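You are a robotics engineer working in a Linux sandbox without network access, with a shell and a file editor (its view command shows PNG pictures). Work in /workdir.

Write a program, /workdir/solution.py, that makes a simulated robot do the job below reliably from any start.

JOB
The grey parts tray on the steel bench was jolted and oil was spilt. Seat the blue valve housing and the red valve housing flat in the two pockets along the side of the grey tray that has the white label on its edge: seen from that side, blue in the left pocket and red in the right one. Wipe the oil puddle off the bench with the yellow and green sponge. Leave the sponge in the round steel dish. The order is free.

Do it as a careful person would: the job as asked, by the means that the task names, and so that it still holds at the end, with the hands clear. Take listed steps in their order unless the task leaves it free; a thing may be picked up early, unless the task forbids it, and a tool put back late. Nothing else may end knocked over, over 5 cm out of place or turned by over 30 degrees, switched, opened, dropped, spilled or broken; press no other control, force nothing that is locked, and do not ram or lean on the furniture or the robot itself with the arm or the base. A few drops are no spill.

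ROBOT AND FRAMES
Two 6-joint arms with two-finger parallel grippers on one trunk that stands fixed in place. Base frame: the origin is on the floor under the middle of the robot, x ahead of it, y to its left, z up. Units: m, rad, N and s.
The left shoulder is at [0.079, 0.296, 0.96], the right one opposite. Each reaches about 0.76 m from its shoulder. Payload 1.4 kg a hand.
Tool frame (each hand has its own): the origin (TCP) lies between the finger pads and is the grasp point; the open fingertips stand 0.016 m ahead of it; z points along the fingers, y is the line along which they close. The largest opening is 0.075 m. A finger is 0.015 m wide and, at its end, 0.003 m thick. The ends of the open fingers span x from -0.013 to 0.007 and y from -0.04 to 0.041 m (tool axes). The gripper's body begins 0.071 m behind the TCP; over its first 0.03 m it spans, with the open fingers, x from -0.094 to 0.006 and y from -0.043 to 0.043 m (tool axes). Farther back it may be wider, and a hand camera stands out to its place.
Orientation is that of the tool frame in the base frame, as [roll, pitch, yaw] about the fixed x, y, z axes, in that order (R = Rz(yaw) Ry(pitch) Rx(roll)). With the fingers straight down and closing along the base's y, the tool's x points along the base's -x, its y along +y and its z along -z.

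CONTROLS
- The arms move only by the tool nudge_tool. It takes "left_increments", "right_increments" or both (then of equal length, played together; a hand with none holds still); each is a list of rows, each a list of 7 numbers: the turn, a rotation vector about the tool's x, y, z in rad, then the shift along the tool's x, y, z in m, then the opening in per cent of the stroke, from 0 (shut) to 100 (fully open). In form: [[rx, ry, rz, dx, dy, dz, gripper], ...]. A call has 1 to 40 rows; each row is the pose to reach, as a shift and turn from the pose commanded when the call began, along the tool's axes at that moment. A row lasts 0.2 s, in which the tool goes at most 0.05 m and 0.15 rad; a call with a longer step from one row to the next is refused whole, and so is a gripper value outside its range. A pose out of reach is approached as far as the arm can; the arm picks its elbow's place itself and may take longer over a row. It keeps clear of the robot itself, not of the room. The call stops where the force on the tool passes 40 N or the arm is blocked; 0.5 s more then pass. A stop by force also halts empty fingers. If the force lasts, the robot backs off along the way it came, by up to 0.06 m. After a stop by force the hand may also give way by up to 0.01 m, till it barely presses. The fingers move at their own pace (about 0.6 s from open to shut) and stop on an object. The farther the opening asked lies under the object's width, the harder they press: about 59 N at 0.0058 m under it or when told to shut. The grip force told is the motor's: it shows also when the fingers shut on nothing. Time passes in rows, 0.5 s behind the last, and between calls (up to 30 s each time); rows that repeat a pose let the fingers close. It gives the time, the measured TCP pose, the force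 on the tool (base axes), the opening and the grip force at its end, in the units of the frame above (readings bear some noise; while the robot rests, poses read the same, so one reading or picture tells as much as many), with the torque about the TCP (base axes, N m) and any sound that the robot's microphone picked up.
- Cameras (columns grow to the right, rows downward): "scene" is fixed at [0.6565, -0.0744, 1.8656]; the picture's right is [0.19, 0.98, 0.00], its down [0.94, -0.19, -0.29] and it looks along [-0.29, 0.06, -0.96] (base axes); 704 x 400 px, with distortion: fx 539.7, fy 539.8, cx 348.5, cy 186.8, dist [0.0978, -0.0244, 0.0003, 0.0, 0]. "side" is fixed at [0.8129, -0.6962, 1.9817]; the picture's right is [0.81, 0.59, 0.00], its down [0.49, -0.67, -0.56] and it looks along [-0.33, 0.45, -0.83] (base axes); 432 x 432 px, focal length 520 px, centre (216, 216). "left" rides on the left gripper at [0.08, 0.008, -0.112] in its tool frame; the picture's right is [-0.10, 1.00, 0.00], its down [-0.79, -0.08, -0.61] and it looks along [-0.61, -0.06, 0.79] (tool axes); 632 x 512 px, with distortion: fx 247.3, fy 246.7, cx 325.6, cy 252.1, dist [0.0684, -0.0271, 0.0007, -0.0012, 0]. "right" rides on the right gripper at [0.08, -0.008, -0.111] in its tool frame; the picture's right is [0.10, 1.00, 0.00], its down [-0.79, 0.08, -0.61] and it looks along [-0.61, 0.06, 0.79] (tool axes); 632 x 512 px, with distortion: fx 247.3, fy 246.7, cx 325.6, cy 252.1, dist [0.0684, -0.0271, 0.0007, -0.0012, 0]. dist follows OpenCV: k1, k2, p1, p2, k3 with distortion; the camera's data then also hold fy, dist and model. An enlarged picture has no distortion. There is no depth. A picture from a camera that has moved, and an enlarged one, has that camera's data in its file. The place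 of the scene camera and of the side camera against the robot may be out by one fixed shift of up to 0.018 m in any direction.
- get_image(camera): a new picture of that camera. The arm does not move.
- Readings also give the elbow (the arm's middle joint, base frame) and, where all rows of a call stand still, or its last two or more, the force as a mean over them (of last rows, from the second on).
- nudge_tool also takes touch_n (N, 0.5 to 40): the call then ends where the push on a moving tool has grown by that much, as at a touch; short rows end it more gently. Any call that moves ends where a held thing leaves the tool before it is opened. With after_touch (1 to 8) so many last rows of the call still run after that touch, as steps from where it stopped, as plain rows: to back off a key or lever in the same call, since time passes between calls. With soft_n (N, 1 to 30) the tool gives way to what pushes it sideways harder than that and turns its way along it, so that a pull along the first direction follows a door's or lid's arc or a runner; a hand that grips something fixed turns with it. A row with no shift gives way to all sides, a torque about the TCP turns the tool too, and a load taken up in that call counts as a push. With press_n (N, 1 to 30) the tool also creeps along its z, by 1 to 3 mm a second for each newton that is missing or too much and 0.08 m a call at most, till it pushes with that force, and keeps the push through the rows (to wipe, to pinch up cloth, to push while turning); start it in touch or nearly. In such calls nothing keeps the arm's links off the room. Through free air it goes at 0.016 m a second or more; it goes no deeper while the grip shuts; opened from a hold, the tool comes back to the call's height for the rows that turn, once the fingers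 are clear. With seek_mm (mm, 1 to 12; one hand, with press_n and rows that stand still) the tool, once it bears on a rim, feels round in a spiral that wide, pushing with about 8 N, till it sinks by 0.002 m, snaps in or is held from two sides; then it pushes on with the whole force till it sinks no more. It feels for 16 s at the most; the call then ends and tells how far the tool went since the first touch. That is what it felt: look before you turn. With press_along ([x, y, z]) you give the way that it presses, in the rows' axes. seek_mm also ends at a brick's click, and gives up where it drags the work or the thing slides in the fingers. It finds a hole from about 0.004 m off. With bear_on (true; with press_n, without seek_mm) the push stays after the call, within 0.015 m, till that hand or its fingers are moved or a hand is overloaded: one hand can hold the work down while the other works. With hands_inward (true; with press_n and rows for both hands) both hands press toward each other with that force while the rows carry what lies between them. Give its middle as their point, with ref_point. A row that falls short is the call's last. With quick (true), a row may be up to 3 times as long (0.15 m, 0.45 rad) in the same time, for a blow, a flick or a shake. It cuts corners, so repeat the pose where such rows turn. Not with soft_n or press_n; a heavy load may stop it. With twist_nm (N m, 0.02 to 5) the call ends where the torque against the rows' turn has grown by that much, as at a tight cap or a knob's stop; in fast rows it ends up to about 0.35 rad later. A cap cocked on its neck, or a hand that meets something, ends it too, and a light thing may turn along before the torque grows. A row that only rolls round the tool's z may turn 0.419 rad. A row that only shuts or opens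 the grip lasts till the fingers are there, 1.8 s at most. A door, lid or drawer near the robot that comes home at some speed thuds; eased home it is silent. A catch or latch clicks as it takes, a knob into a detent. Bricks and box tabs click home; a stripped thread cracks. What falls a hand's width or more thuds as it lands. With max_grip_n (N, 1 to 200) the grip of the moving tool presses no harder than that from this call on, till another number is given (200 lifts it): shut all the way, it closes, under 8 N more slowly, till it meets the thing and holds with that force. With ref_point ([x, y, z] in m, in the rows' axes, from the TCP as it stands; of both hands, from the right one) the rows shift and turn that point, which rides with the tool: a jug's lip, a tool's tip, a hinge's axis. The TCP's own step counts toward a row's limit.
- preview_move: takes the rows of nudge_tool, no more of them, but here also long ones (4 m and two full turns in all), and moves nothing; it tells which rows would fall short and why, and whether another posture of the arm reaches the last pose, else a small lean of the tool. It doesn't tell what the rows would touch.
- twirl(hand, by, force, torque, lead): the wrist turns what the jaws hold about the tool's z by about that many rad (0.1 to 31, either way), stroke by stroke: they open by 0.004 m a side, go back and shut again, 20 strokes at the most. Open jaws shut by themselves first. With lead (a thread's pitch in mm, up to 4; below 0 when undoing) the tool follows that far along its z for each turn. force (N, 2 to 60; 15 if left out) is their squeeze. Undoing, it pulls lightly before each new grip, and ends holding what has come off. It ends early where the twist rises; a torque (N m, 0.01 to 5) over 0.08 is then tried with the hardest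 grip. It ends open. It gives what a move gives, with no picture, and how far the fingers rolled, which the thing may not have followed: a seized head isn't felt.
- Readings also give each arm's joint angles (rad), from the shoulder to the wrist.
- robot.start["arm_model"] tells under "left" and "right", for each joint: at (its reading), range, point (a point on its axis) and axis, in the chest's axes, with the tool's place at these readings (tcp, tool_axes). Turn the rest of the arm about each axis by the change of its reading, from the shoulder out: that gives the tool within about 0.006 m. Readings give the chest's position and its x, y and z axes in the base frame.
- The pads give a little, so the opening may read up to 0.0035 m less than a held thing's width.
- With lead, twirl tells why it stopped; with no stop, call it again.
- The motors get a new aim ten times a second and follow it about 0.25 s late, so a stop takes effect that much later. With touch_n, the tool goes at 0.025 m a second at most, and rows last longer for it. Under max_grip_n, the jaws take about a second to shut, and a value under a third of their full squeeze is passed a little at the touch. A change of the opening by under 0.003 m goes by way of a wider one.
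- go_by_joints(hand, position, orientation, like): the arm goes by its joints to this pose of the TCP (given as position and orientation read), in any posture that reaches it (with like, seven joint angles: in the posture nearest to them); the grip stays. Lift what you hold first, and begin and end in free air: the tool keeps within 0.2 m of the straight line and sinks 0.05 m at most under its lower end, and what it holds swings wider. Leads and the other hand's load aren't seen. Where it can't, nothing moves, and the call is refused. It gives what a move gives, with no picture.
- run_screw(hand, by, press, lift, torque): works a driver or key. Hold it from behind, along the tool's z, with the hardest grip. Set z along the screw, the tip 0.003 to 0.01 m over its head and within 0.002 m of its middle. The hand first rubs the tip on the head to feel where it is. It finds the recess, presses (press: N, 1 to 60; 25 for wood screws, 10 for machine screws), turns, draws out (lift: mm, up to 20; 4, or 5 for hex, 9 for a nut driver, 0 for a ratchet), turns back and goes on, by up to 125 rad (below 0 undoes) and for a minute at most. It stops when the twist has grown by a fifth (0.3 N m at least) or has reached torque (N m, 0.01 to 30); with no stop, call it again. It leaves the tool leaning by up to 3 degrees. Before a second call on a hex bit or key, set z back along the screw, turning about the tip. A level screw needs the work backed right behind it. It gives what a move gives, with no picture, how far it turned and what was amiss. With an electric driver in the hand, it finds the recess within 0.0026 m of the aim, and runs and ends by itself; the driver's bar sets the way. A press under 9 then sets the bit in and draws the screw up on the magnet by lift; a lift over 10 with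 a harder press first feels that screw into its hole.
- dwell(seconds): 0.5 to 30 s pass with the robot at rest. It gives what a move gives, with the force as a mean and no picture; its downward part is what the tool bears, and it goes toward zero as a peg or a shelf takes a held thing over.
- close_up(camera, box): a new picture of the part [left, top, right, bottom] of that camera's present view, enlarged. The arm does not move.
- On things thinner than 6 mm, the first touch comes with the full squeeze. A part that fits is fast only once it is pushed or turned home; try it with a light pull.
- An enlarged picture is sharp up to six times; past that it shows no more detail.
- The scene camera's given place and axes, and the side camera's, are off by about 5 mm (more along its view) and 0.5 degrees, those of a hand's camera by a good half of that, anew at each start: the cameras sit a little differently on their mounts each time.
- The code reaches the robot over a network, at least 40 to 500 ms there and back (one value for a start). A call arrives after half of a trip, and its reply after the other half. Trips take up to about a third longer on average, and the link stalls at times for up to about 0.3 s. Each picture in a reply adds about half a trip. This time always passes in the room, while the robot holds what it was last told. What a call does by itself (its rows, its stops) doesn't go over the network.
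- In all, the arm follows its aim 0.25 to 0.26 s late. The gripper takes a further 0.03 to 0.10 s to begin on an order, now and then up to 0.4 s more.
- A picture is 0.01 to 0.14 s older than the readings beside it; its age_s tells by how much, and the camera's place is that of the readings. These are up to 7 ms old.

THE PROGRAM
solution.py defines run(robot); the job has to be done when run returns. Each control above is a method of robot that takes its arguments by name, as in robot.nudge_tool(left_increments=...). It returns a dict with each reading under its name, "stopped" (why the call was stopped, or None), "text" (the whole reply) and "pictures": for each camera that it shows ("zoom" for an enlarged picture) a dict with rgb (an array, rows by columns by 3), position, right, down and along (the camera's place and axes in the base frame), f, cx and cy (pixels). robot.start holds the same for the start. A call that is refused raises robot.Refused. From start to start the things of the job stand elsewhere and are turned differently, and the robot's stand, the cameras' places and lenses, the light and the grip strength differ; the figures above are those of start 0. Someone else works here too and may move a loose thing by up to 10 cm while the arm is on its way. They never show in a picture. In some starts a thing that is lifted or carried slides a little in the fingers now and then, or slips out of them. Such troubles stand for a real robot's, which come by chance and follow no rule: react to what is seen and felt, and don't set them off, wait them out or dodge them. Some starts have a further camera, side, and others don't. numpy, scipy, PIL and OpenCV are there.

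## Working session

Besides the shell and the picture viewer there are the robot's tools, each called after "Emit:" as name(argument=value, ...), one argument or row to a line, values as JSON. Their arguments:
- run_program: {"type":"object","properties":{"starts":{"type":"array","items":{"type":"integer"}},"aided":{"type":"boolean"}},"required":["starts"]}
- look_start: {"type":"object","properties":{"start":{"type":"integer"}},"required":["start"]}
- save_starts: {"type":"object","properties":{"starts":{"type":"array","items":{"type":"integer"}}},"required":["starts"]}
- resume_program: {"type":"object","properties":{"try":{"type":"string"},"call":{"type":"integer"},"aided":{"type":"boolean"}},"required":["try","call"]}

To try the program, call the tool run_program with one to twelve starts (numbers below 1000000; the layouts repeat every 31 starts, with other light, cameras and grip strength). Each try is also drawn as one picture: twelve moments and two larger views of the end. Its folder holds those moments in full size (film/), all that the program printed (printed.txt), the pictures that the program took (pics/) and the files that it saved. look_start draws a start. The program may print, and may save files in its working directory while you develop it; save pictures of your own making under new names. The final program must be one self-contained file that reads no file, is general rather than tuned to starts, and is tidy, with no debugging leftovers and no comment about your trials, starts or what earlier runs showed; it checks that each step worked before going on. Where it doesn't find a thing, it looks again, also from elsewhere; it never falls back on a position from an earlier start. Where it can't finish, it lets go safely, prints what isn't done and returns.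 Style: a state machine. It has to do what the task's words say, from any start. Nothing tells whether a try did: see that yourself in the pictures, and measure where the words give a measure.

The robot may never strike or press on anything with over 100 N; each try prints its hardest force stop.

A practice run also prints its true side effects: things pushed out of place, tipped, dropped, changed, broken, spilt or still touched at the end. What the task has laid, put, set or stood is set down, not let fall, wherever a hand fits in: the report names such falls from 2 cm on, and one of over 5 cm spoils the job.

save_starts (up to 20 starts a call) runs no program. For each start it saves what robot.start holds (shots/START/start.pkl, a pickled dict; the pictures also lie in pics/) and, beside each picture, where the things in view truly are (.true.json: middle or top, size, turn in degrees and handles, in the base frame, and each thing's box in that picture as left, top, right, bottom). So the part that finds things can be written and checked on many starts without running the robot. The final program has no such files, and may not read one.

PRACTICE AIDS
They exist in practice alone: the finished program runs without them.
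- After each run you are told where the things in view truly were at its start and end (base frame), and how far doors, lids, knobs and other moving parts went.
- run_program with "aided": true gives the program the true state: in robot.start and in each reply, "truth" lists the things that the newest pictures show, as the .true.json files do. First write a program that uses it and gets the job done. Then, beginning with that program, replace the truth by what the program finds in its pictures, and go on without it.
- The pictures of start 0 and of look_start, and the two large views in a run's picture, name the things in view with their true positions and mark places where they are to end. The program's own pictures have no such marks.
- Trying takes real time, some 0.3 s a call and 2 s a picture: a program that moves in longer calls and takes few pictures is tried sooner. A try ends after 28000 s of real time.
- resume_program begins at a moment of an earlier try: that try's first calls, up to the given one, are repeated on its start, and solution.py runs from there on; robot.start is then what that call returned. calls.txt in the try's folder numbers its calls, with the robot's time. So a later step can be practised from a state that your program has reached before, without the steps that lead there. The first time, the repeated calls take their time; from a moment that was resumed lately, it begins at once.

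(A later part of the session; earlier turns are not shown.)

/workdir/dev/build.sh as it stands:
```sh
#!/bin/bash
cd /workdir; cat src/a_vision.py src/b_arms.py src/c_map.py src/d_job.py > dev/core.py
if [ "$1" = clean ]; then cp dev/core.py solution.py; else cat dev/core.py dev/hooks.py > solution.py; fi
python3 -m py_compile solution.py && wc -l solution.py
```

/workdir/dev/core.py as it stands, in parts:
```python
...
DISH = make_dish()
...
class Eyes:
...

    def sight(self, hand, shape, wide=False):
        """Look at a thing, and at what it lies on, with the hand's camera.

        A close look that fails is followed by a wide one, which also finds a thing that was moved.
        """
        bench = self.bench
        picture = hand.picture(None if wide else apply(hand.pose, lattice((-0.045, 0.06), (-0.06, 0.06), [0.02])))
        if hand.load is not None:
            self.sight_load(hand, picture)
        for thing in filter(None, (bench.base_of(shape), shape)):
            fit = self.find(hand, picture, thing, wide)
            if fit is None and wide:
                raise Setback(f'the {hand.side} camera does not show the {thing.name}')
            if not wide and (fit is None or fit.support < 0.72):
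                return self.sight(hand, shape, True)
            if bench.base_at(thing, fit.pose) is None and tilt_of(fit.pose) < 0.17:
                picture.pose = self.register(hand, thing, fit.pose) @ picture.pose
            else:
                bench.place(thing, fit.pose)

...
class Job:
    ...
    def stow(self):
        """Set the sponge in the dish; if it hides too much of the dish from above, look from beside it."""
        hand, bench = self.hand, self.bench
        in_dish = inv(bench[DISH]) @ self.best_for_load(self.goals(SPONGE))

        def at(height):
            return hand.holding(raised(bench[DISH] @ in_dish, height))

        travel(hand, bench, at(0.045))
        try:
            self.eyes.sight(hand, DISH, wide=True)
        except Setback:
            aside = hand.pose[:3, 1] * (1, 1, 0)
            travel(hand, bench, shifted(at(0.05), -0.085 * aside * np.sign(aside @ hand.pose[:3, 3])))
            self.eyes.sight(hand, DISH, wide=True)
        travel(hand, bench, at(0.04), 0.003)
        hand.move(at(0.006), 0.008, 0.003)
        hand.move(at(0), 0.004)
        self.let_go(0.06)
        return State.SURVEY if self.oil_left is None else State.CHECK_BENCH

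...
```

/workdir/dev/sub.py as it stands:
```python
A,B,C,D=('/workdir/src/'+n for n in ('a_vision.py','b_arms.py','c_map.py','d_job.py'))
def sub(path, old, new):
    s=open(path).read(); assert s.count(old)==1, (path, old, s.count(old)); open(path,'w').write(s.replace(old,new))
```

View /workdir/view/t205b.png

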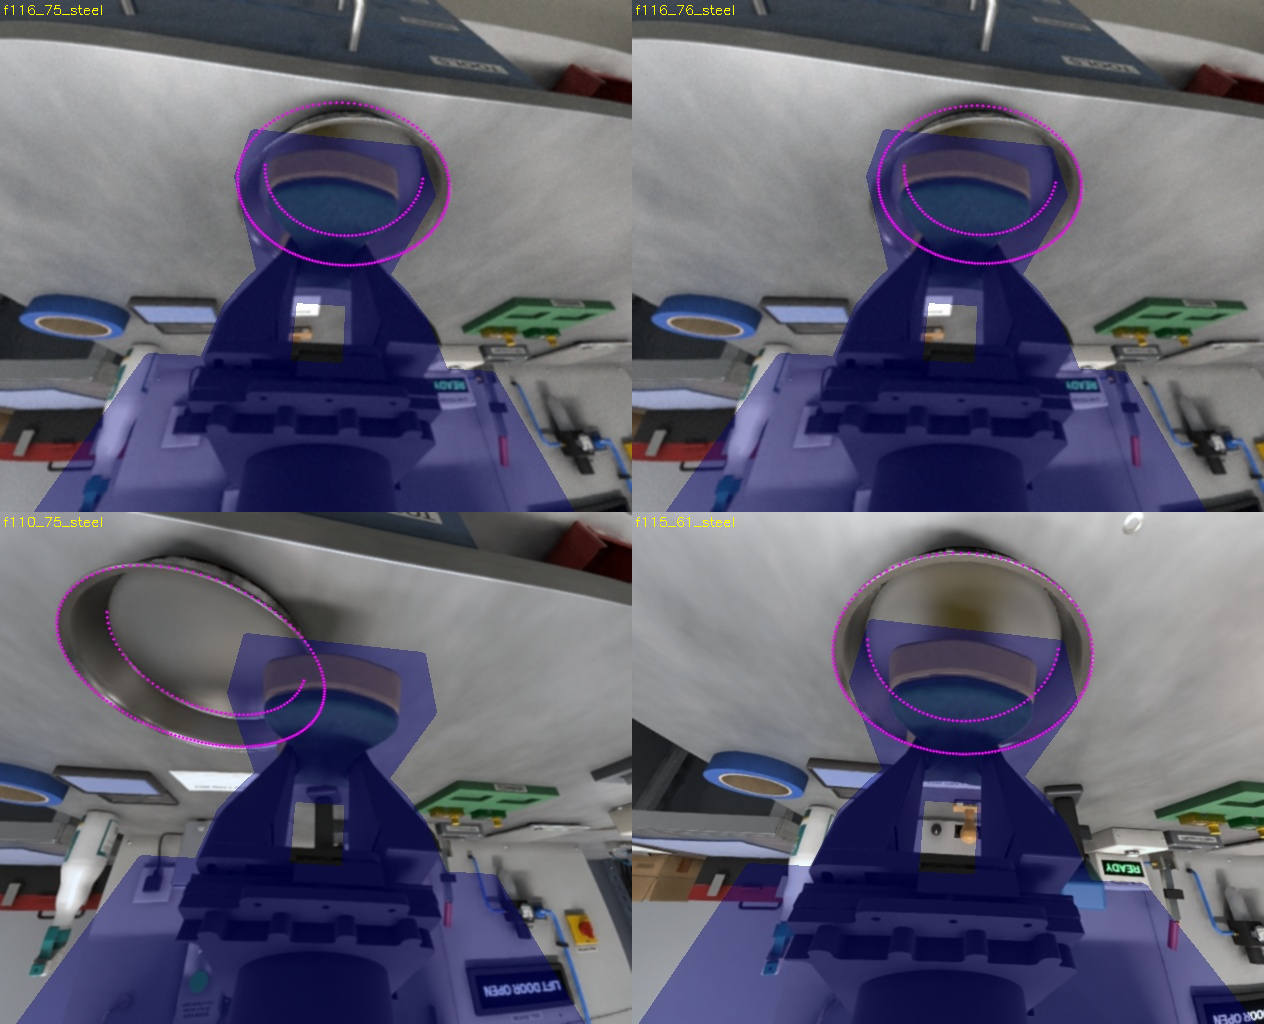

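```bash
cd /workdir/dev && python3 - <<'E'
from sub import *
sub(D,'''    def sight(self, hand, shape, wide=False):
        """Look at a thing, and at what it lies on, with the hand's camera.

        A close look that fails is followed by a wide one, which also finds a thing that was moved.
        """''','''    def sight(self, hand, shape, wide=False, support=0):
        """Look at a thing, and at what it lies on, with the hand's camera.

        A close look that fails is followed by a wide one, which also finds a thing that was moved.
        A wide look fails if its fit has less than the given support.
        """''')
sub(D,'''            if fit is None and wide:
''','''            if wide and (fit is None or fit.support < support):
''')
sub(D,'''        try:
            self.eyes.sight(hand, DISH, wide=True)
''','''        try:
            self.eyes.sight(hand, DISH, wide=True, support=0.83)
''')
E
./build.sh
```

```text
1870 solution.py
```

Emit:
run_program(
  starts=[205,267,130,145,149],
)

```text
start 205: the program ran to its end; ended at 199 s after 134 calls; force stops 0; side effects: none; picture: runs/043_start205/film.png
truly, at the start (base frame, m): valve housing middle [0.475, 0.08, 0.811], turned -49.0 degrees; grey tray first pocket top [0.524, 0.327, 0.808], turned -90.0 degrees; valve housing middle [0.59, 0.094, 0.811], turned -38.0 degrees; grey tray second pocket top [0.524, 0.233, 0.808], turned -90.0 degrees; sponge middle [0.469, -0.012, 0.816]; screw dish top [0.487, -0.319, 0.814], turned 89.0 degrees; steel parts dish middle [0.487, -0.319, 0.821], turned 89.0 degrees; part tray middle [0.56, 0.28, 0.808], turned -90.0 degrees; valve housing middle [0.596, 0.233, 0.819], turned -90.0 degrees; valve housing middle [0.596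, 0.327, 0.819], turned -90.0 degrees
truly, at the end (base frame, m): valve housing middle [0.524, 0.328, 0.819], turned -90.0 degrees; grey tray first pocket top [0.524, 0.327, 0.808], turned -90.0 degrees; valve housing middle [0.527, 0.236, 0.819], turned -90.0 degrees; grey tray second pocket top [0.524, 0.233, 0.808], turned -90.0 degrees; sponge middle [0.489, -0.321, 0.83]; screw dish top [0.487, -0.319, 0.814], turned 89.0 degrees; steel parts dish middle [0.487, -0.319, 0.821], turned 89.0 degrees
truly, parts that move: cell lamp switch turns from 0 (shut) to 90 (open) degrees: 90 at the start, 90 to 90 on the way, 90 at the end; start button slides from 0 (shut) to 4 (open) mm: -0 at the start, -0 to -0 on the way, -0 at the end; reset button slides from 0 (shut) to 4 (open) mm: -0 at the start, -0 to -0 on the way, -0 at the end; tools drawer slides from 0 (shut) to 400 (open) mm: 0 at the start, 0 to 0 on the way, 0 at the end; spares drawer slides from 0 (shut) to 400 (open) mm: 0 at the start, 0 to 0 on the way, 0 at the end
The job is done.
calls 134 clock 199.0 cpu 35

start 267: the program ran to its end; ended at 187 s after 118 calls; force stops 0; side effects: none; picture: runs/043_start267/film.png
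truly, at the start (base frame, m): valve housing middle [0.475, 0.08, 0.811], turned -49.0 degrees; grey tray first pocket top [0.524, 0.327, 0.808], turned -90.0 degrees; valve housing middle [0.59, 0.094, 0.811], turned -38.0 degrees; grey tray second pocket top [0.524, 0.233, 0.808], turned -90.0 degrees; sponge middle [0.469, -0.012, 0.816]; screw dish top [0.487, -0.319, 0.814], turned 89.0 degrees; part tray middle [0.56, 0.28, 0.808], turned -90.0 degrees; valve housing middle [0.596, 0.233, 0.819], turned -90.0 degrees; steel parts dish middle [0.487, -0.319, 0.821], turned 89.0 degrees; valve housing middle [0.596, 0.327, 0.819], turned -90.0 degrees
truly, at the end (base frame, m): valve housing middle [0.524, 0.326, 0.819], turned -90.0 degrees; grey tray first pocket top [0.524, 0.327, 0.808], turned -90.0 degrees; valve housing middle [0.525, 0.235, 0.819], turned -90.0 degrees; grey tray second pocket top [0.524, 0.233, 0.808], turned -90.0 degrees; sponge middle [0.491, -0.319, 0.83]; screw dish top [0.487, -0.319, 0.814], turned 89.0 degrees; steel parts dish middle [0.487, -0.319, 0.821], turned 89.0 degrees; part tray middle [0.56, 0.28, 0.808], turned -90.0 degrees
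truly, parts that move: cell lamp switch turns from 0 (shut) to 90 (open) degrees: 90 at the start, 90 to 90 on the way, 90 at the end; start button slides from 0 (shut) to 4 (open) mm: -0 at the start, -0 to -0 on the way, -0 at the end; reset button slides from 0 (shut) to 4 (open) mm: -0 at the start, -0 to -0 on the way, -0 at the end; tools drawer slides from 0 (shut) to 400 (open) mm: 0 at the start, 0 to 0 on the way, 0 at the end; spares drawer slides from 0 (shut) to 400 (open) mm: 0 at the start, 0 to 0 on the way, 0 at the end
The job is done.
calls 118 clock 187.3 cpu 35

start 130: the program ran to its end; ended at 227 s after 142 calls; force stops 0; side effects: none; picture: runs/043_start130/film.png
truly, at the start (base frame, m): valve housing middle [0.33, 0.14, 0.811], turned -107.0 degrees; grey tray first pocket top [0.424, 0.377, 0.808], turned -90.0 degrees; valve housing middle [0.529, 0.149, 0.811], turned 149.0 degrees; grey tray second pocket top [0.424, 0.283, 0.808], turned -90.0 degrees; sponge middle [0.404, 0.1, 0.816]; screw dish top [0.43, -0.299, 0.814], turned 87.0 degrees; valve housing middle [0.496, 0.283, 0.819], turned -90.0 degrees; part tray middle [0.46, 0.33, 0.808], turned -90.0 degrees; valve housing middle [0.496, 0.377, 0.819], turned -90.0 degrees; steel parts dish middle [0.43, -0.299, 0.821], turned 87.0 degrees; part tray middle [0.662, 0.15, 0.808], turned -92.0 degrees; code reader middle [0.674, -0.149, 0.883], turned -160.0 degrees; dust plug middle [0.698, 0.209, 0.835], turned -92.0 degrees; dust plug middle [0.695, 0.115, 0.835], turned -92.0 degrees; valve housing middle [0.7, 0.196, 0.819], turned -92.0 degrees
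truly, at the end (base frame, m): valve housing middle [0.424, 0.377, 0.819], turned -90.0 degrees; grey tray first pocket top [0.424, 0.377, 0.808], turned -90.0 degrees; valve housing middle [0.424, 0.282, 0.819], turned -90.0 degrees; grey tray second pocket top [0.424, 0.283, 0.808], turned -90.0 degrees; sponge middle [0.434, -0.299, 0.83]; screw dish top [0.43, -0.299, 0.814], turned 87.0 degrees; steel parts dish middle [0.43, -0.299, 0.821], turned 87.0 degrees; part tray middle [0.46, 0.33, 0.808], turned -90.0 degrees; valve housing middle [0.496, 0.377, 0.819], turned -90.0 degrees; valve housing middle [0.496, 0.283, 0.819], turned -90.0 degrees; cell lamp switch middle [0.645, 0.532, 0.867], turned to 90.0 degrees (shut 0.0, open 90.0); tools drawer middle [0.484, -0.349, 0.647], slid to 0.0 (shut 0.0, open 0.4)
truly, parts that move: cell lamp switch turns from 0 (shut) to 90 (open) degrees: 90 at the start, 90 to 90 on the way, 90 at the end; start button slides from 0 (shut) to 4 (open) mm: -0 at the start, -0 to -0 on the way, -0 at the end; reset button slides from 0 (shut) to 4 (open) mm: -0 at the start, -0 to -0 on the way, -0 at the end; tools drawer slides from 0 (shut) to 400 (open) mm: 0 at the start, 0 to 0 on the way, 0 at the end; spares drawer slides from 0 (shut) to 400 (open) mm: 0 at the start, 0 to 0 on the way, 0 at the end
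APPROACH: the left camera does not show the red housing
The job is done.
calls 142 clock 226.3 cpu 31

start 145: the program ran to its end; ended at 216 s after 120 calls; force stops 0; side effects: none; picture: runs/043_start145/film.png
truly, at the start (base frame, m): valve housing middle [0.431, 0.079, 0.811], turned -104.0 degrees; grey tray first pocket top [0.424, 0.277, 0.808], turned -90.0 degrees; valve housing middle [0.515, 0.043, 0.811], turned 129.0 degrees; grey tray second pocket top [0.424, 0.183, 0.808], turned -90.0 degrees; sponge middle [0.572, -0.137, 0.816]; screw dish top [0.438, -0.438, 0.814], turned -129.0 degrees; valve housing middle [0.496, 0.277, 0.819], turned -90.0 degrees; part tray middle [0.46, 0.23, 0.808], turned -90.0 degrees; steel parts dish middle [0.438, -0.438, 0.821], turned -129.0 degrees; valve housing middle [0.496, 0.183, 0.819], turned -90.0 degrees; code reader middle [0.674, -0.249, 0.883], turned -160.0 degrees; cell lamp switch middle [0.645, 0.432, 0.867], turned to 90.0 degrees (shut 0.0, open 90.0); start button middle [0.645, 0.482, 0.862], slid to -0.0 (shut 0.0, open 0.004); reset button middle [0.645, 0.528, 0.862], slid to -0.0 (shut 0.0, open 0.004); shuttle switch middle [0.645, 0.582, 0.867], turned to 0.0 degrees (shut 0.0, open 90.0); part tray middle [0.662, 0.05, 0.808], turned -92.0 degrees
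truly, at the end (base frame, m): valve housing middle [0.424, 0.276, 0.819], turned -90.0 degrees; grey tray first pocket top [0.424, 0.277, 0.808], turned -90.0 degrees; valve housing middle [0.423, 0.184, 0.819], turned 91.0 degrees; grey tray second pocket top [0.424, 0.183, 0.808], turned -90.0 degrees; sponge middle [0.441, -0.433, 0.83]; screw dish top [0.438, -0.438, 0.814], turned -129.0 degrees; steel parts dish middle [0.438, -0.438, 0.821], turned -129.0 degrees; valve housing middle [0.496, 0.277, 0.819], turned -90.0 degrees; part tray middle [0.46, 0.23, 0.808], turned -90.0 degrees; valve housing middle [0.496, 0.183, 0.819], turned -90.0 degrees; tools drawer middle [0.483, -0.449, 0.647], slid to 0.0 (shut 0.0, open 0.4); cell lamp switch middle [0.645, 0.432, 0.867], turned to 90.0 degrees (shut 0.0, open 90.0); start button middle [0.645, 0.482, 0.862], slid to -0.0 (shut 0.0, open 0.004)
truly, parts that move: cell lamp switch turns from 0 (shut) to 90 (open) degrees: 90 at the start, 90 to 90 on the way, 90 at the end; start button slides from 0 (shut) to 4 (open) mm: -0 at the start, -0 to -0 on the way, -0 at the end; reset button slides from 0 (shut) to 4 (open) mm: -0 at the start, -0 to -0 on the way, -0 at the end; shuttle switch turns from 0 (shut) to 90 (open) degrees: 0 at the start, 0 to 0 on the way, 0 at the end; tools drawer slides from 0 (shut) to 400 (open) mm: 0 at the start, 0 to 0 on the way, 0 at the end; ultrasonic bath timer knob turns from 0 (shut) to 270 (open) degrees: 0 at the start, 0 to 0 on the way, 0 at the end
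The job is done.
calls 120 clock 214.9 cpu 30

start 149: the program ran to its end; ended at 190 s after 121 calls; force stops 0; side effects: none; picture: runs/043_start149/film.png
truly, at the start (base frame, m): valve housing middle [0.352, 0.095, 0.811], turned -15.0 degrees; grey tray first pocket top [0.424, 0.327, 0.808], turned -90.0 degrees; valve housing middle [0.528, 0.093, 0.811], turned -66.0 degrees; grey tray second pocket top [0.424, 0.233, 0.808], turned -90.0 degrees; sponge middle [0.519, -0.023, 0.816]; screw dish top [0.408, -0.361, 0.814], turned -158.0 degrees; valve housing middle [0.496, 0.233, 0.819], turned -90.0 degrees; part tray middle [0.46, 0.28, 0.808], turned -90.0 degrees; valve housing middle [0.496, 0.327, 0.819], turned -90.0 degrees; steel parts dish middle [0.408, -0.361, 0.821], turned -158.0 degrees; part tray middle [0.662, 0.1, 0.808], turned -92.0 degrees; dust plug middle [0.695, 0.065, 0.835], turned -92.0 degrees; dust plug middle [0.698, 0.159, 0.835], turned -92.0 degrees; valve housing middle [0.7, 0.146, 0.819], turned -92.0 degrees; valve housing middle [0.696, 0.052, 0.819], turned -92.0 degrees; code reader middle [0.674, -0.199, 0.883], turned -160.0 degrees
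truly, at the end (base frame, m): valve housing middle [0.427, 0.326, 0.819], turned -89.0 degrees; grey tray first pocket top [0.427, 0.326, 0.808], turned -89.0 degrees; valve housing middle [0.428, 0.233, 0.819], turned -89.0 degrees; grey tray second pocket top [0.429, 0.232, 0.808], turned -89.0 degrees; sponge middle [0.413, -0.362, 0.83]; screw dish top [0.408, -0.361, 0.814], turned -158.0 degrees; steel parts dish middle [0.408, -0.361, 0.821], turned -158.0 degrees; valve housing middle [0.499, 0.327, 0.819], turned -89.0 degrees; part tray middle [0.464, 0.28, 0.808], turned -89.0 degrees; valve housing middle [0.5, 0.233, 0.819], turned -89.0 degrees; tools drawer middle [0.483, -0.399, 0.647], slid to 0.0 (shut 0.0, open 0.4); cell lamp switch middle [0.645, 0.482, 0.867], turned to 90.0 degrees (shut 0.0, open 90.0)
truly, parts that move: tools drawer slides from 0 (shut) to 400 (open) mm: 0 at the start, 0 to 0 on the way, 0 at the end; cell lamp switch turns from 0 (shut) to 90 (open) degrees: 90 at the start, 90 to 90 on the way, 90 at the end; start button slides from 0 (shut) to 4 (open) mm: -0 at the start, -0 to -0 on the way, -0 at the end; reset button slides from 0 (shut) to 4 (open) mm: -0 at the start, -0 to -0 on the way, -0 at the end; shuttle switch turns from 0 (shut) to 90 (open) degrees: 0 at the start, 0 to 0 on the way, 0 at the end
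The job is done.
calls 121 clock 189.3 cpu 25
```

```bash
cd /workdir && for s in 205 267 130 145 149; do echo == $s; awk '/STATE STOW/{f=1} /STATE (CHECK|SURVEY)/{f=0} f' runs/043_start$s/log.txt | grep -v "load" | cut -c1-160; done; echo; echo == 149 seat; awk '/STATE SEAT/{f=1} /STATE SURVEY/{f=0} f' runs/043_start149/log.txt | cut -c1-170
```

```text
== 205
[121  182.2] STATE STOW sponge
[122  183.3]  move right 1 (477.8,-349.8,876.8) yaw179.9 tilt10.6 miss [-1.5  0.4 -3.8] 0.4 F [0.7, -0.4, -1.6] open 0.0328 9.3  
[123  184.2]  move right 1 (480.9,-349.7,882.2) yaw-179.8 tilt11.9 miss [ 0.1  1.1 -1.4] 0.3 F [3.8, -0.2, -0.6] open 0.0328 9.5  
[124  184.2]    fit steel dish  0.04 OK  s0.87 c1.00 (481.6,-342.4,795.8) yaw1.4 tilt4.2
[124  184.2]    fit steel dish  0.05 OK  s0.86 c1.00 (481.5,-342.3,795.8) yaw1.7 tilt4.2
[124  184.2]    err right [ -6.5 -30.1  -4.9] [ 0.7  4.4 -1. ]
[125  185.9]  move right 1 (480.2,-349.8,882.3) yaw-179.7 tilt12.0 miss [-0.6  1.  -1.4] 0.3 F [-9.0, -0.2, -1.6] open 0.0328 9.3  
[126  186.8]  move right 1 (479.5,-351.1,878.0) yaw179.9 tilt11.5 miss [-1.3 -0.3 -0.7] 0.6 F [-1.2, -0.2, 0.8] open 0.0328 9.6  
[127  188.5]  move right 5 (481.5,-350.9,847.1) yaw-179.9 tilt12.0 miss [ 0.7 -0.1  2.4] 0.1 F [-0.3, -0.5, 1.7] open 0.0328 9.7  
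[128  189.7]  move right 3 (481.9,-349.9,843.6) yaw-179.8 tilt12.0 miss [1.1 0.9 4.9] 0.2 F [0.0, 0.2, 3.2] open 0.0328 10.2  
[129  191.2]  grip (0.075,) 0.0749 0.1 (480.9,-350.7,838.6) yaw179.9 tilt11.9 
[130  193.1]  move right 6 (482.0,-350.2,900.4) yaw180.0 tilt12.1 miss [1.1 0.5 1.8] 0.2 F [-0.7, 0.1, -2.1] open 0.0749 0.2  
== 267
[106  172.7] STATE STOW sponge
[107  173.8]  move right 1 (475.9,-337.3,885.8) yaw-180.0 tilt15.4 miss [-0.5  0.6 -0.9] 0.2 F [7.0, -0.4, -1.0] open 0.0345 9.2  
[108  173.8]    fit steel dish  0.04 OK  s0.91 c1.00 (469.8,-335.9,797.2) yaw0.8 tilt4.5
[108  173.8]    err right [ -9.  -18.8  -7.2] [ 0.1  4.4 -0.5]
[109  175.0]  move right 1 (476.0,-337.9,886.6) yaw-179.9 tilt15.4 miss [-0.3 -0.  -0.1] 0.3 F [0.1, -0.1, -0.4] open 0.0345 8.8  
[110  175.8]  move right 1 (475.5,-337.5,880.2) yaw179.9 tilt15.4 miss [-0.8  0.4 -1.5] 0.3 F [2.8, -0.7, 1.6] open 0.0345 9.3  
[111  177.4]  move right 5 (475.8,-337.8,848.4) yaw-180.0 tilt15.4 miss [-0.5  0.1  0.7] 0.3 F [0.8, 0.4, 1.3] open 0.0345 9.7  
[112  178.4]  move right 2 (476.0,-337.6,842.7) yaw-180.0 tilt15.4 miss [-0.3  0.3  1. ] 0.3 F [0.0, -0.5, 2.0] open 0.0345 9.1  
[113  179.4]  grip (0.075,) 0.0745 0.0 (475.5,-337.9,839.9) yaw-180.0 tilt15.4 
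[114  181.4]  move right 7 (476.5,-338.0,902.1) yaw179.9 tilt15.8 miss [ 1.  -0.1  2.2] 0.4 F [-3.0, 0.0, -3.7] open 0.0745 0.0  
== 130
[130  209.6] STATE STOW sponge
[131  210.9]  move right 1 (417.3,-302.3,887.1) yaw-179.9 tilt19.9 miss [0.  0.8 0. ] 0.2 F [3.1, 0.1, -0.7] open 0.0328 10.0  
[132  210.9]    fit steel dish  0.04 OK  s0.83 c1.00 (426.4,-306.6,796.1) yaw0.1 tilt2.3
[132  210.9]    fit steel dish  0.05 OK  s0.83 c1.00 (426.5,-306.6,796.2) yaw0.1 tilt2.2
[132  210.9]    err right [-11.6  -3.9   1.8] [-0.6  0.1 -3.5]
[133  212.6]  move right 1 (417.4,-303.9,886.8) yaw180.0 tilt19.8 miss [ 0.1 -0.8 -0.4] 0.1 F [-2.7, -1.0, 0.2] open 0.0328 9.7  
[134  213.5]  move right 1 (418.1,-303.2,882.6) yaw179.9 tilt20.3 miss [ 0.8 -0.1  0.4] 0.4 F [0.2, -0.9, 2.6] open 0.0328 9.4  
[135  215.2]  move right 5 (415.9,-303.4,847.3) yaw180.0 tilt19.6 miss [-1.4 -0.3 -0.9] 0.3 F [-3.6, -0.3, 1.3] open 0.0328 9.2  
[136  216.3]  move right 2 (417.2,-302.7,844.9) yaw180.0 tilt19.8 miss [-0.1  0.4  2.7] 0.1 F [-0.4, -1.0, 2.3] open 0.0331 9.7  
[137  218.0]  grip (0.075,) 0.0749 0.1 (417.7,-302.5,841.7) yaw-179.9 tilt19.9 
[138  219.9]  move right 6 (418.3,-303.2,905.4) yaw180.0 tilt20.2 miss [ 0.6 -0.7  3.7] 0.3 F [-1.5, -0.3, -3.4] open 0.0749 0.1  
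== 145
[106  192.7] STATE STOW sponge
[107  194.4]  move right 1 (438.4,-424.8,886.4) yaw-180.0 tilt19.8 miss [ 0.5  0.5 -1.1] 0.2 F [3.8, -1.7, -0.1] open 0.0335 8.8  
[108  194.4]    fit steel dish  0.04 OK  s0.77 c1.00 (451.3,-432.4,798.8) yaw-2.3 tilt2.9
[108  194.4]    fit steel dish  0.05 OK  s0.74 c1.00 (450.9,-433.0,797.9) yaw-3.8 tilt4.4
[109  197.2]  move right 5 (437.6,-340.8,893.0) yaw-180.0 tilt19.8 miss [-0.3 -0.5  0.5] 0.2 F [8.5, -1.5, -0.1] open 0.0335 8.8  
[110  197.2]    fit steel dish  0.04 OK  s0.69 c1.00 (450.5,-431.7,796.9) yaw-3.5 tilt4.1
[110  197.2]    fit steel dish  0.05 OK  s0.79 c1.00 (449.8,-429.1,799.7) yaw-3.5 tilt2.5
[110  197.2]    err right [ 0.6 13.5  1.2] [-0.4  1.1  1.5]
[111  200.1]  move right 5 (438.3,-425.2,886.6) yaw179.6 tilt20.1 miss [ 0.5  0.1 -0.9] 0.4 F [-6.2, 3.3, -1.4] open 0.0335 8.8  
[112  201.2]  move right 1 (438.4,-425.0,882.5) yaw-179.8 tilt20.0 miss [0.6 0.3 0. ] 0.3 F [0.2, 0.2, 2.8] open 0.0335 9.2  
[113  203.0]  move right 5 (437.1,-425.5,850.3) yaw179.9 tilt20.0 miss [-0.7 -0.2  1.8] 0.1 F [0.3, 0.8, 0.9] open 0.0335 9.0  
[114  204.3]  move right 2 (437.6,-425.8,846.6) yaw-180.0 tilt20.2 miss [-0.2 -0.5  4.1] 0.3 F [0.5, 0.0, 4.4] open 0.0335 9.5  
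[115  206.2]  grip (0.075,) 0.0749 0.1 (437.4,-425.3,847.4) yaw-180.0 tilt20.1 
[116  208.2]  move right 6 (437.7,-425.0,904.4) yaw-180.0 tilt20.1 miss [ 0.3  0.3 -3. ] 0.1 F [2.5, 0.0, -2.8] open 0.0749 0.1  
== 149
[109  173.0] STATE STOW sponge
[110  174.1]  move right 1 (401.1,-361.8,883.4) yaw-179.9 tilt23.2 miss [-1.2  0.1 -1.1] 0.5 F [0.5, -0.2, -2.8] open 0.0328 8.6  
[111  174.1]    fit steel dish  0.04 BAD s0.59 c1.00 (416.0,-369.6,796.1) yaw3.0 tilt3.3
[111  174.1]    fit steel dish  0.05 BAD s0.50 c1.00 (416.7,-376.8,781.0) yaw2.3 tilt6.3
[111  174.1]    fit steel dish  0.13 OK  s0.84 c1.00 (414.4,-370.7,796.0) yaw1.2 tilt2.9
[111  174.1]    err right [-1.5  1.4 -2.6] [0.5 3.1 1.2]
[112  175.8]  move right 1 (400.6,-361.2,884.3) yaw-179.8 tilt23.8 miss [-1.7  0.7 -0.2] 0.2 F [-4.9, 0.3, 0.9] open 0.0328 8.6  
[113  176.7]  move right 1 (402.3,-362.0,879.6) yaw179.8 tilt23.7 miss [ 0.  -0.1  0.1] 0.2 F [-0.5, -1.2, 1.7] open 0.0328 8.5  
[114  178.3]  move right 5 (403.2,-363.0,847.5) yaw179.8 tilt23.8 miss [ 0.9 -1.1  2. ] 0.1 F [-1.4, 1.3, 3.6] open 0.033 8.9  
[115  179.6]  move right 3 (404.1,-361.7,843.7) yaw-179.8 tilt24.2 miss [1.8 0.2 4.2] 0.5 F [-1.5, -0.5, 4.4] open 0.033 9.6  
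[116  181.2]  grip (0.075,) 0.075 0.0 (404.0,-362.0,844.6) yaw-179.9 tilt24.2 
[117  183.3]  move right 7 (404.7,-361.9,901.5) yaw-179.9 tilt24.6 miss [ 0.7  0.1 -3.1] 0.3 F [0.2, -0.7, -2.9] open 0.075 0.0  

== 149 seat
[ 21   29.1] STATE SEAT blue housing
[ 22   30.5]  move left 2 (351.3,102.6,856.3) yaw164.7 tilt0.4 miss [ 0.3  0.1 -0.1] 0.0 F [0.2, 0.1, -3.1] open 0.0272 50.0  
[ 23   34.0]  move left 14 (422.7,337.6,859.7) yaw90.4 tilt0.3 miss [-2.7 -1.4  1.3] 0.3 F [-6.2, -0.3, -2.0] open 0.0272 49.9  
[ 24   34.0]    load s0.92 c0.90 (423.2,335.9,831.5) yaw90.2 tilt1.4 inhand [-1.8  0.3 28.2] dturn [-0.7 -1.  -0.1]
[ 24   34.0]    fit grey tray  0.04 OK  s0.88 c1.00 (458.0,280.9,798.1) yaw-0.1 tilt2.1
[ 24   34.0]    err left [2.4 6.7 2.2] [ 1.3 -3.7 -2. ]
[ 25   36.1]  move left 3 (424.7,337.9,847.4) yaw90.4 tilt1.4 miss [-0.4 -0.2 -1.8] 0.5 F [0.4, 0.6, 0.1] open 0.0272 49.8  
[ 26   36.1]    load s0.97 c0.95 (424.5,336.6,820.0) yaw90.1 tilt0.9 inhand [-1.8  0.1 27.4] dturn [0.5 0.2 0.2]
[ 26   36.1]    fit grey tray  0.015 OK  s0.92 c1.00 (461.1,287.3,800.4) yaw-0.1 tilt0.2
[ 26   36.1]    err left [2.6 9.1 2. ] [ 1.5 -3.5 -1.9]
[ 27   37.6]  move left 1 (425.1,338.5,847.4) yaw90.3 tilt1.1 miss [-0.   0.3 -1. ] 0.2 F [7.2, 0.2, -1.3] open 0.0272 50.0  
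[ 28   37.6]    load s0.97 c0.95 (425.2,337.0,819.7) yaw90.0 tilt0.2 inhand [-2.   0.  27.7] dturn [ 0.1  0.  -0. ]
[ 28   37.6]    fit grey tray  0.015 OK  s0.92 c1.00 (461.6,290.2,799.8) yaw0.0 tilt0.1
[ 28   37.6]    err left [2.3 8.9 2.3] [ 1.6 -3.5 -1.9]
[ 29   39.9]  move left 5 (425.1,338.6,835.3) yaw90.4 tilt1.2 miss [ 0.   0.2 -0.4] 0.1 F [-0.4, -0.1, 0.8] open 0.0272 49.5  
[ 30   39.9]    load s0.96 c0.95 (425.6,338.0,808.5) yaw90.2 tilt0.6 inhand [-1.1  0.3 26.8] dturn [-0.3  0.5 -0.1]
[ 30   39.9]    fit grey tray  0.015 OK  s0.95 c1.00 (461.1,290.8,799.7) yaw0.1 tilt0.1
[ 30   39.9]    err left [2.6 8.1 2.6] [ 1.5 -3.5 -1.9]
[ 30   39.9]    inpocket True [ 0.3 -0.6  0.8] corner 1.1 tilt 0.5
[ 31   41.5]  grip (0.0412,) 0.0413 0.1 (425.3,337.5,835.6) yaw90.4 tilt1.3 
[ 32   43.0]  move left 4 (426.9,338.7,868.2) yaw90.6 tilt1.3 miss [1.6 1.2 2.6] 0.4 F [4.8, 0.0, -2.5] open 0.0413 0.1  
[ 33   43.0]    fit grey tray  0.015 OK  s0.89 c1.00 (461.6,290.3,800.4) yaw0.1 tilt0.1
[ 33   43.0]    err left [2.4 7.7 2.4] [ 1.7 -3.5 -2. ]
[ 33   43.0]    fit blue housing  0.015 OK  s0.92 c0.90 (425.5,337.6,808.2) yaw89.7 tilt1.7
[ 33   43.0]    inpocket True [ 0.6 -0.2  0.2] corner 1.1 tilt 1.7
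[ 48   66.3] STATE SEAT red housing
[ 49   67.9]  move left 3 (523.1,105.1,863.7) yaw114.1 tilt18.7 miss [-0.6  0.4 -3.1] 0.4 F [-3.7, 1.2, -4.3] open 0.0275 49.5  
[ 50   70.4]  move left 9 (424.7,247.5,868.4) yaw90.1 tilt19.6 miss [ 0.9 -1.3  1.6] 0.6 F [8.4, -0.9, -1.5] open 0.0275 50.0  
[ 51   71.2]  move left 1 (422.8,248.1,858.9) yaw89.9 tilt19.5 miss [-1.  -0.7  1.3] 0.4 F [-0.6, 1.0, 1.6] open 0.0275 49.7  
[ 52   71.2]    load s0.93 c0.75 (423.1,242.4,833.6) yaw89.8 tilt0.4 inhand [ 3.1  0.3 25.8] dturn [-0.2 -0.1  0.1]
[ 52   71.2]    fit grey tray  0.04 OK  s0.79 c1.00 (460.6,284.9,801.1) yaw0.3 tilt0.8
[ 52   71.2]    fit grey tray  0.05 OK  s0.79 c1.00 (460.6,284.9,801.1) yaw0.3 tilt0.8
[ 52   71.2]    err left [1.2 7.  1. ] [ 1.5 -4.2 -1.9]
[ 53   74.8]  move left 2 (422.9,249.2,845.9) yaw90.6 tilt19.5 miss [-1.1  0.6 -0.4] 0.4 F [0.7, 0.5, 0.9] open 0.0275 50.1  
[ 54   75.6]  move left 1 (423.8,249.5,845.9) yaw90.5 tilt19.5 miss [-0.2  0.9 -0.4] 0.2 F [5.2, -0.6, -2.9] open 0.0275 50.2  
[ 55   75.6]    load s0.95 c0.74 (424.3,243.5,821.1) yaw90.4 tilt0.3 inhand [ 2.7  0.7 25.4] dturn [-0.5 -0.1 -0. ]
[ 55   75.6]    fit grey tray  0.015 OK  s0.94 c1.00 (460.2,288.1,800.4) yaw-0.0 tilt0.2
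[ 55   75.6]    err left [1.1 8.6 0.5] [ 1.7 -4.3 -1.7]
[ 56   77.2]  move left 1 (424.3,249.0,846.2) yaw90.0 tilt19.6 miss [0.5 0.2 0.4] 0.4 F [-5.0, 0.4, -0.5] open 0.0275 49.8  
[ 57   77.2]    load s0.95 c0.77 (424.8,243.5,821.3) yaw89.8 tilt0.3 inhand [ 3.1  0.7 25.3] dturn [0.1 0.1 0.1]
[ 57   77.2]    fit grey tray  0.015 OK  s0.94 c1.00 (460.0,289.7,799.7) yaw0.0 tilt0.1
[ 57   77.2]    err left [1.2 8.9 0.8] [ 1.7 -4.4 -1.6]
[ 58   79.6]  move left 5 (423.5,249.0,832.7) yaw90.6 tilt19.5 miss [-0.3  0.6 -0.3] 0.3 F [-0.5, 1.8, 0.1] open 0.0275 51.1  
[ 59   79.6]    load s0.79 c0.77 (423.3,242.0,807.2) yaw90.2 tilt0.5 inhand [ 1.8  0.3 26.4] dturn [ 0.1 -0.5 -0. ]
[ 59   79.6]    fit grey tray  0.015 OK  s0.94 c1.00 (459.7,290.4,800.3) yaw0.2 tilt0.1
[ 59   79.6]    err left [1.5 8.6 0.5] [ 1.7 -4.3 -1.7]
[ 59   79.6]    inpocket True [-1.4  0.5 -1.1] corner -0.8 tilt 0.6
[ 60   81.3]  grip (0.0415,) 0.0415 0.1 (422.5,248.4,832.5) yaw90.7 tilt19.6 
[ 61   82.7]  move left 4 (425.7,248.4,864.8) yaw90.5 tilt19.7 miss [3.2 0.  2.3] 1.0 F [-1.9, 1.1, -2.3] open 0.0415 0.1  
[ 62   82.7]    fit grey tray  0.015 OK  s0.96 c0.67 (464.4,289.7,799.9) yaw1.4 tilt0.1
[ 62   82.7]    err left [-3.7  9.8  0.6] [ 1.6 -4.3 -3. ]
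[ 62   82.7]    fit red housing  0.015 OK  s0.94 c0.90 (422.8,240.2,804.1) yaw89.7 tilt1.2
[ 62   82.7]    inpocket True [-2.7  1.4 -3.9] corner -3.2 tilt 1.2
```

```bash
cd /workdir && dev/build.sh clean && rm -rf src_v8 && cp -r src src_v8 && md5sum solution.py && (python3 -m pyflakes solution.py 2>&1 || true) | head; grep -n -i "start [0-9]\|trial\|earlier run\|debug\|open(\|pickle\|truth\|imwrite\|TODO" solution.py; diff <(cat src_v7/a_vision.py src_v7/b_arms.py src_v7/c_map.py src_v7/d_job.py) solution.py | grep '^[<>]' | cut -c1-150; ls runs | sed 's/.*start//' | sort -n | uniq | tail -30 | tr '\n' ' '
```

```text
1744 solution.py
0598d2d07bd05227aa5554e64e08df1c  solution.py
python3.13: No module named pyflakes
> def dish_blocks(pose):
>     """The dish's wall and its floor."""
>     return [Block(pose, DISH.size, DISH.radius, wall=0.012), Block(pose, (*DISH.size[:2], DISH_FLOOR), DISH.radius)]
> 
> 
<             blocks.append(Block(self[DISH], DISH.size, DISH.radius, wall=0.012))
<             blocks.append(Block(self[DISH], (*DISH.size[:2], DISH_FLOOR), DISH.radius))
>             blocks += dish_blocks(self[DISH])
> LEANING = np.radians(14)
> def either_way(pose, shape):
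>     """The same, and for a housing, whose ends differ, also turned end for end."""
>     return [guess for end in turned(pose, (0, np.pi) if shape in (BLUE, RED) else [0]) for guess in about(end, shape)]
> 
> 
<     def note_resting(self, picture, shape, pose):
<         """Map a pose seen from afar, slid along the line of sight to the height at which the thing rests."""
>     def resting(self, picture, shape, pose):
>         """A pose seen from afar, set level and slid along the line of sight to the height at which the thing rests."""
<         self.bench.things[shape] = level(*place[:2], height, yaw_of(pose))
>         return level(*place[:2], height, yaw_of(pose))
> 
>     def note(self, picture, shape, pose):
>         self.bench.things[shape] = pose if tilt_of(pose) > LEANING else self.resting(picture, shape, pose)
<         self.note_resting(picture, shape, fit.pose)
>         self.note(picture, shape, fit.pose)
<                 if self.identify(close, shape, candidate.pose, spread):
>                 if self.identify(close, shape, candidate.pose, spread) or self.identify_leaning(close, shape, candidate.pose):
<         guesses = [guess for end in turned(pose, (0, np.pi) if shape in (BLUE, RED) else [0]) for guess in about(end, shape)]
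<         fits = {posture: best_near(picture, self.bench.showing(posture, pose), guesses, 0.01, spread)
>         fits = {posture: best_near(picture, self.bench.showing(posture, pose), either_way(pose, shape), 0.01, spread)
<             self.note_resting(picture, best, fits[best].pose)
>             self.note(picture, best, fits[best].pose)
>     def identify_leaning(self, picture, shape, pose):
>         """Whether the shape shows clearly at about this pose, leaning on the tray or the dish."""
>         if self.bench.base_at(shape, pose) is None:
>             return False
>         pose = self.resting(picture, shape, pose)
>         guesses = leaned(either_way(pose, shape), 0.25, pose[:3, 3], (-1.4, -0.5, 0.5, 1.4))
>         fit = best_near(picture, shape, guesses, 0.02, ANY_LEAN)
>         if fit is None or fit.support < 0.75:
>             return False
>         self.note(picture, shape, fit.pose)
>         return True
> 
<     def sight(self, hand, shape, wide=False):
>     def sight(self, hand, shape, wide=False, support=0):
>         A wide look fails if its fit has less than the given support.
<             if fit is None and wide:
>             if wide and (fit is None or fit.support < support):
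<     """The grasps that serve the thing's task: for a tipped housing, those that still point down after the roll."""
>     """The grasps that serve the thing's task.
> 
>     Those of the sponge leave room to open the fingers in the dish; those of a tipped housing
>     still point down after the roll.
>     """
>     if shape is SPONGE:
>         dish, stowed = dish_blocks(frame(BENCH * UP)), frame((BENCH + DISH_FLOOR) * UP)
>         return [grasp for grasp in grasps(shape)
>                 if clearance(dish, apply(stowed @ grasp.tool, both_fingers(grasp.opening))) > 0.008]
<         if not (SPONGE in bench and DISH in bench and sideways(bench[SPONGE], bench[DISH]) < 0.022):
<             left.append((SPONGE, 'the sponge is not in the dish'))
>         if not (SPONGE in bench and DISH in bench
>                 and sideways(bench[SPONGE], bench[DISH]) < 0.022 and tilt_of(bench[SPONGE]) <= LEANING):
>             left.append((SPONGE, 'the sponge does not lie flat in the dish'))
<         """The planned pose of the tool, raised by the height, at the thing as it was last seen."""
>         """The planned pose of the tool at the thing as it was last seen, raised along the thing's own axis."""
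<         return raised(pose @ self.plan.grasp.tool, height)
>         return pose @ raised(self.plan.grasp.tool, height)
<         """Grip the thing, check the fingers' gap, lift it a little and see how it sits."""
>         """Grip the thing, check the fingers' gap and squeeze, lift it a little and see how it sits."""
<         hand.grip(shape, in_hand, *((SPONGE_WAIST, 15) if shape is SPONGE else (0, 200)))
<         if abs(hand.opening - grasp.width) > (0.016 if shape is SPONGE else 0.004):
>         with suppress(Setback):
>             hand.grip(shape, in_hand, *((SPONGE_WAIST, 15) if shape is SPONGE else (0, 200)))
>         if hand.squeeze < 5 or abs(hand.opening - grasp.width) > (0.016 if shape is SPONGE else 0.004):
<             self.eyes.sight(hand, DISH, wide=True)
>             self.eyes.sight(hand, DISH, wide=True, support=0.83)
169 170 171 172 173 174 175 176 177 178 179 180 181 182 183 184 185 186 187 188 189 190 191 198 202 205 209 213 236 267 
```

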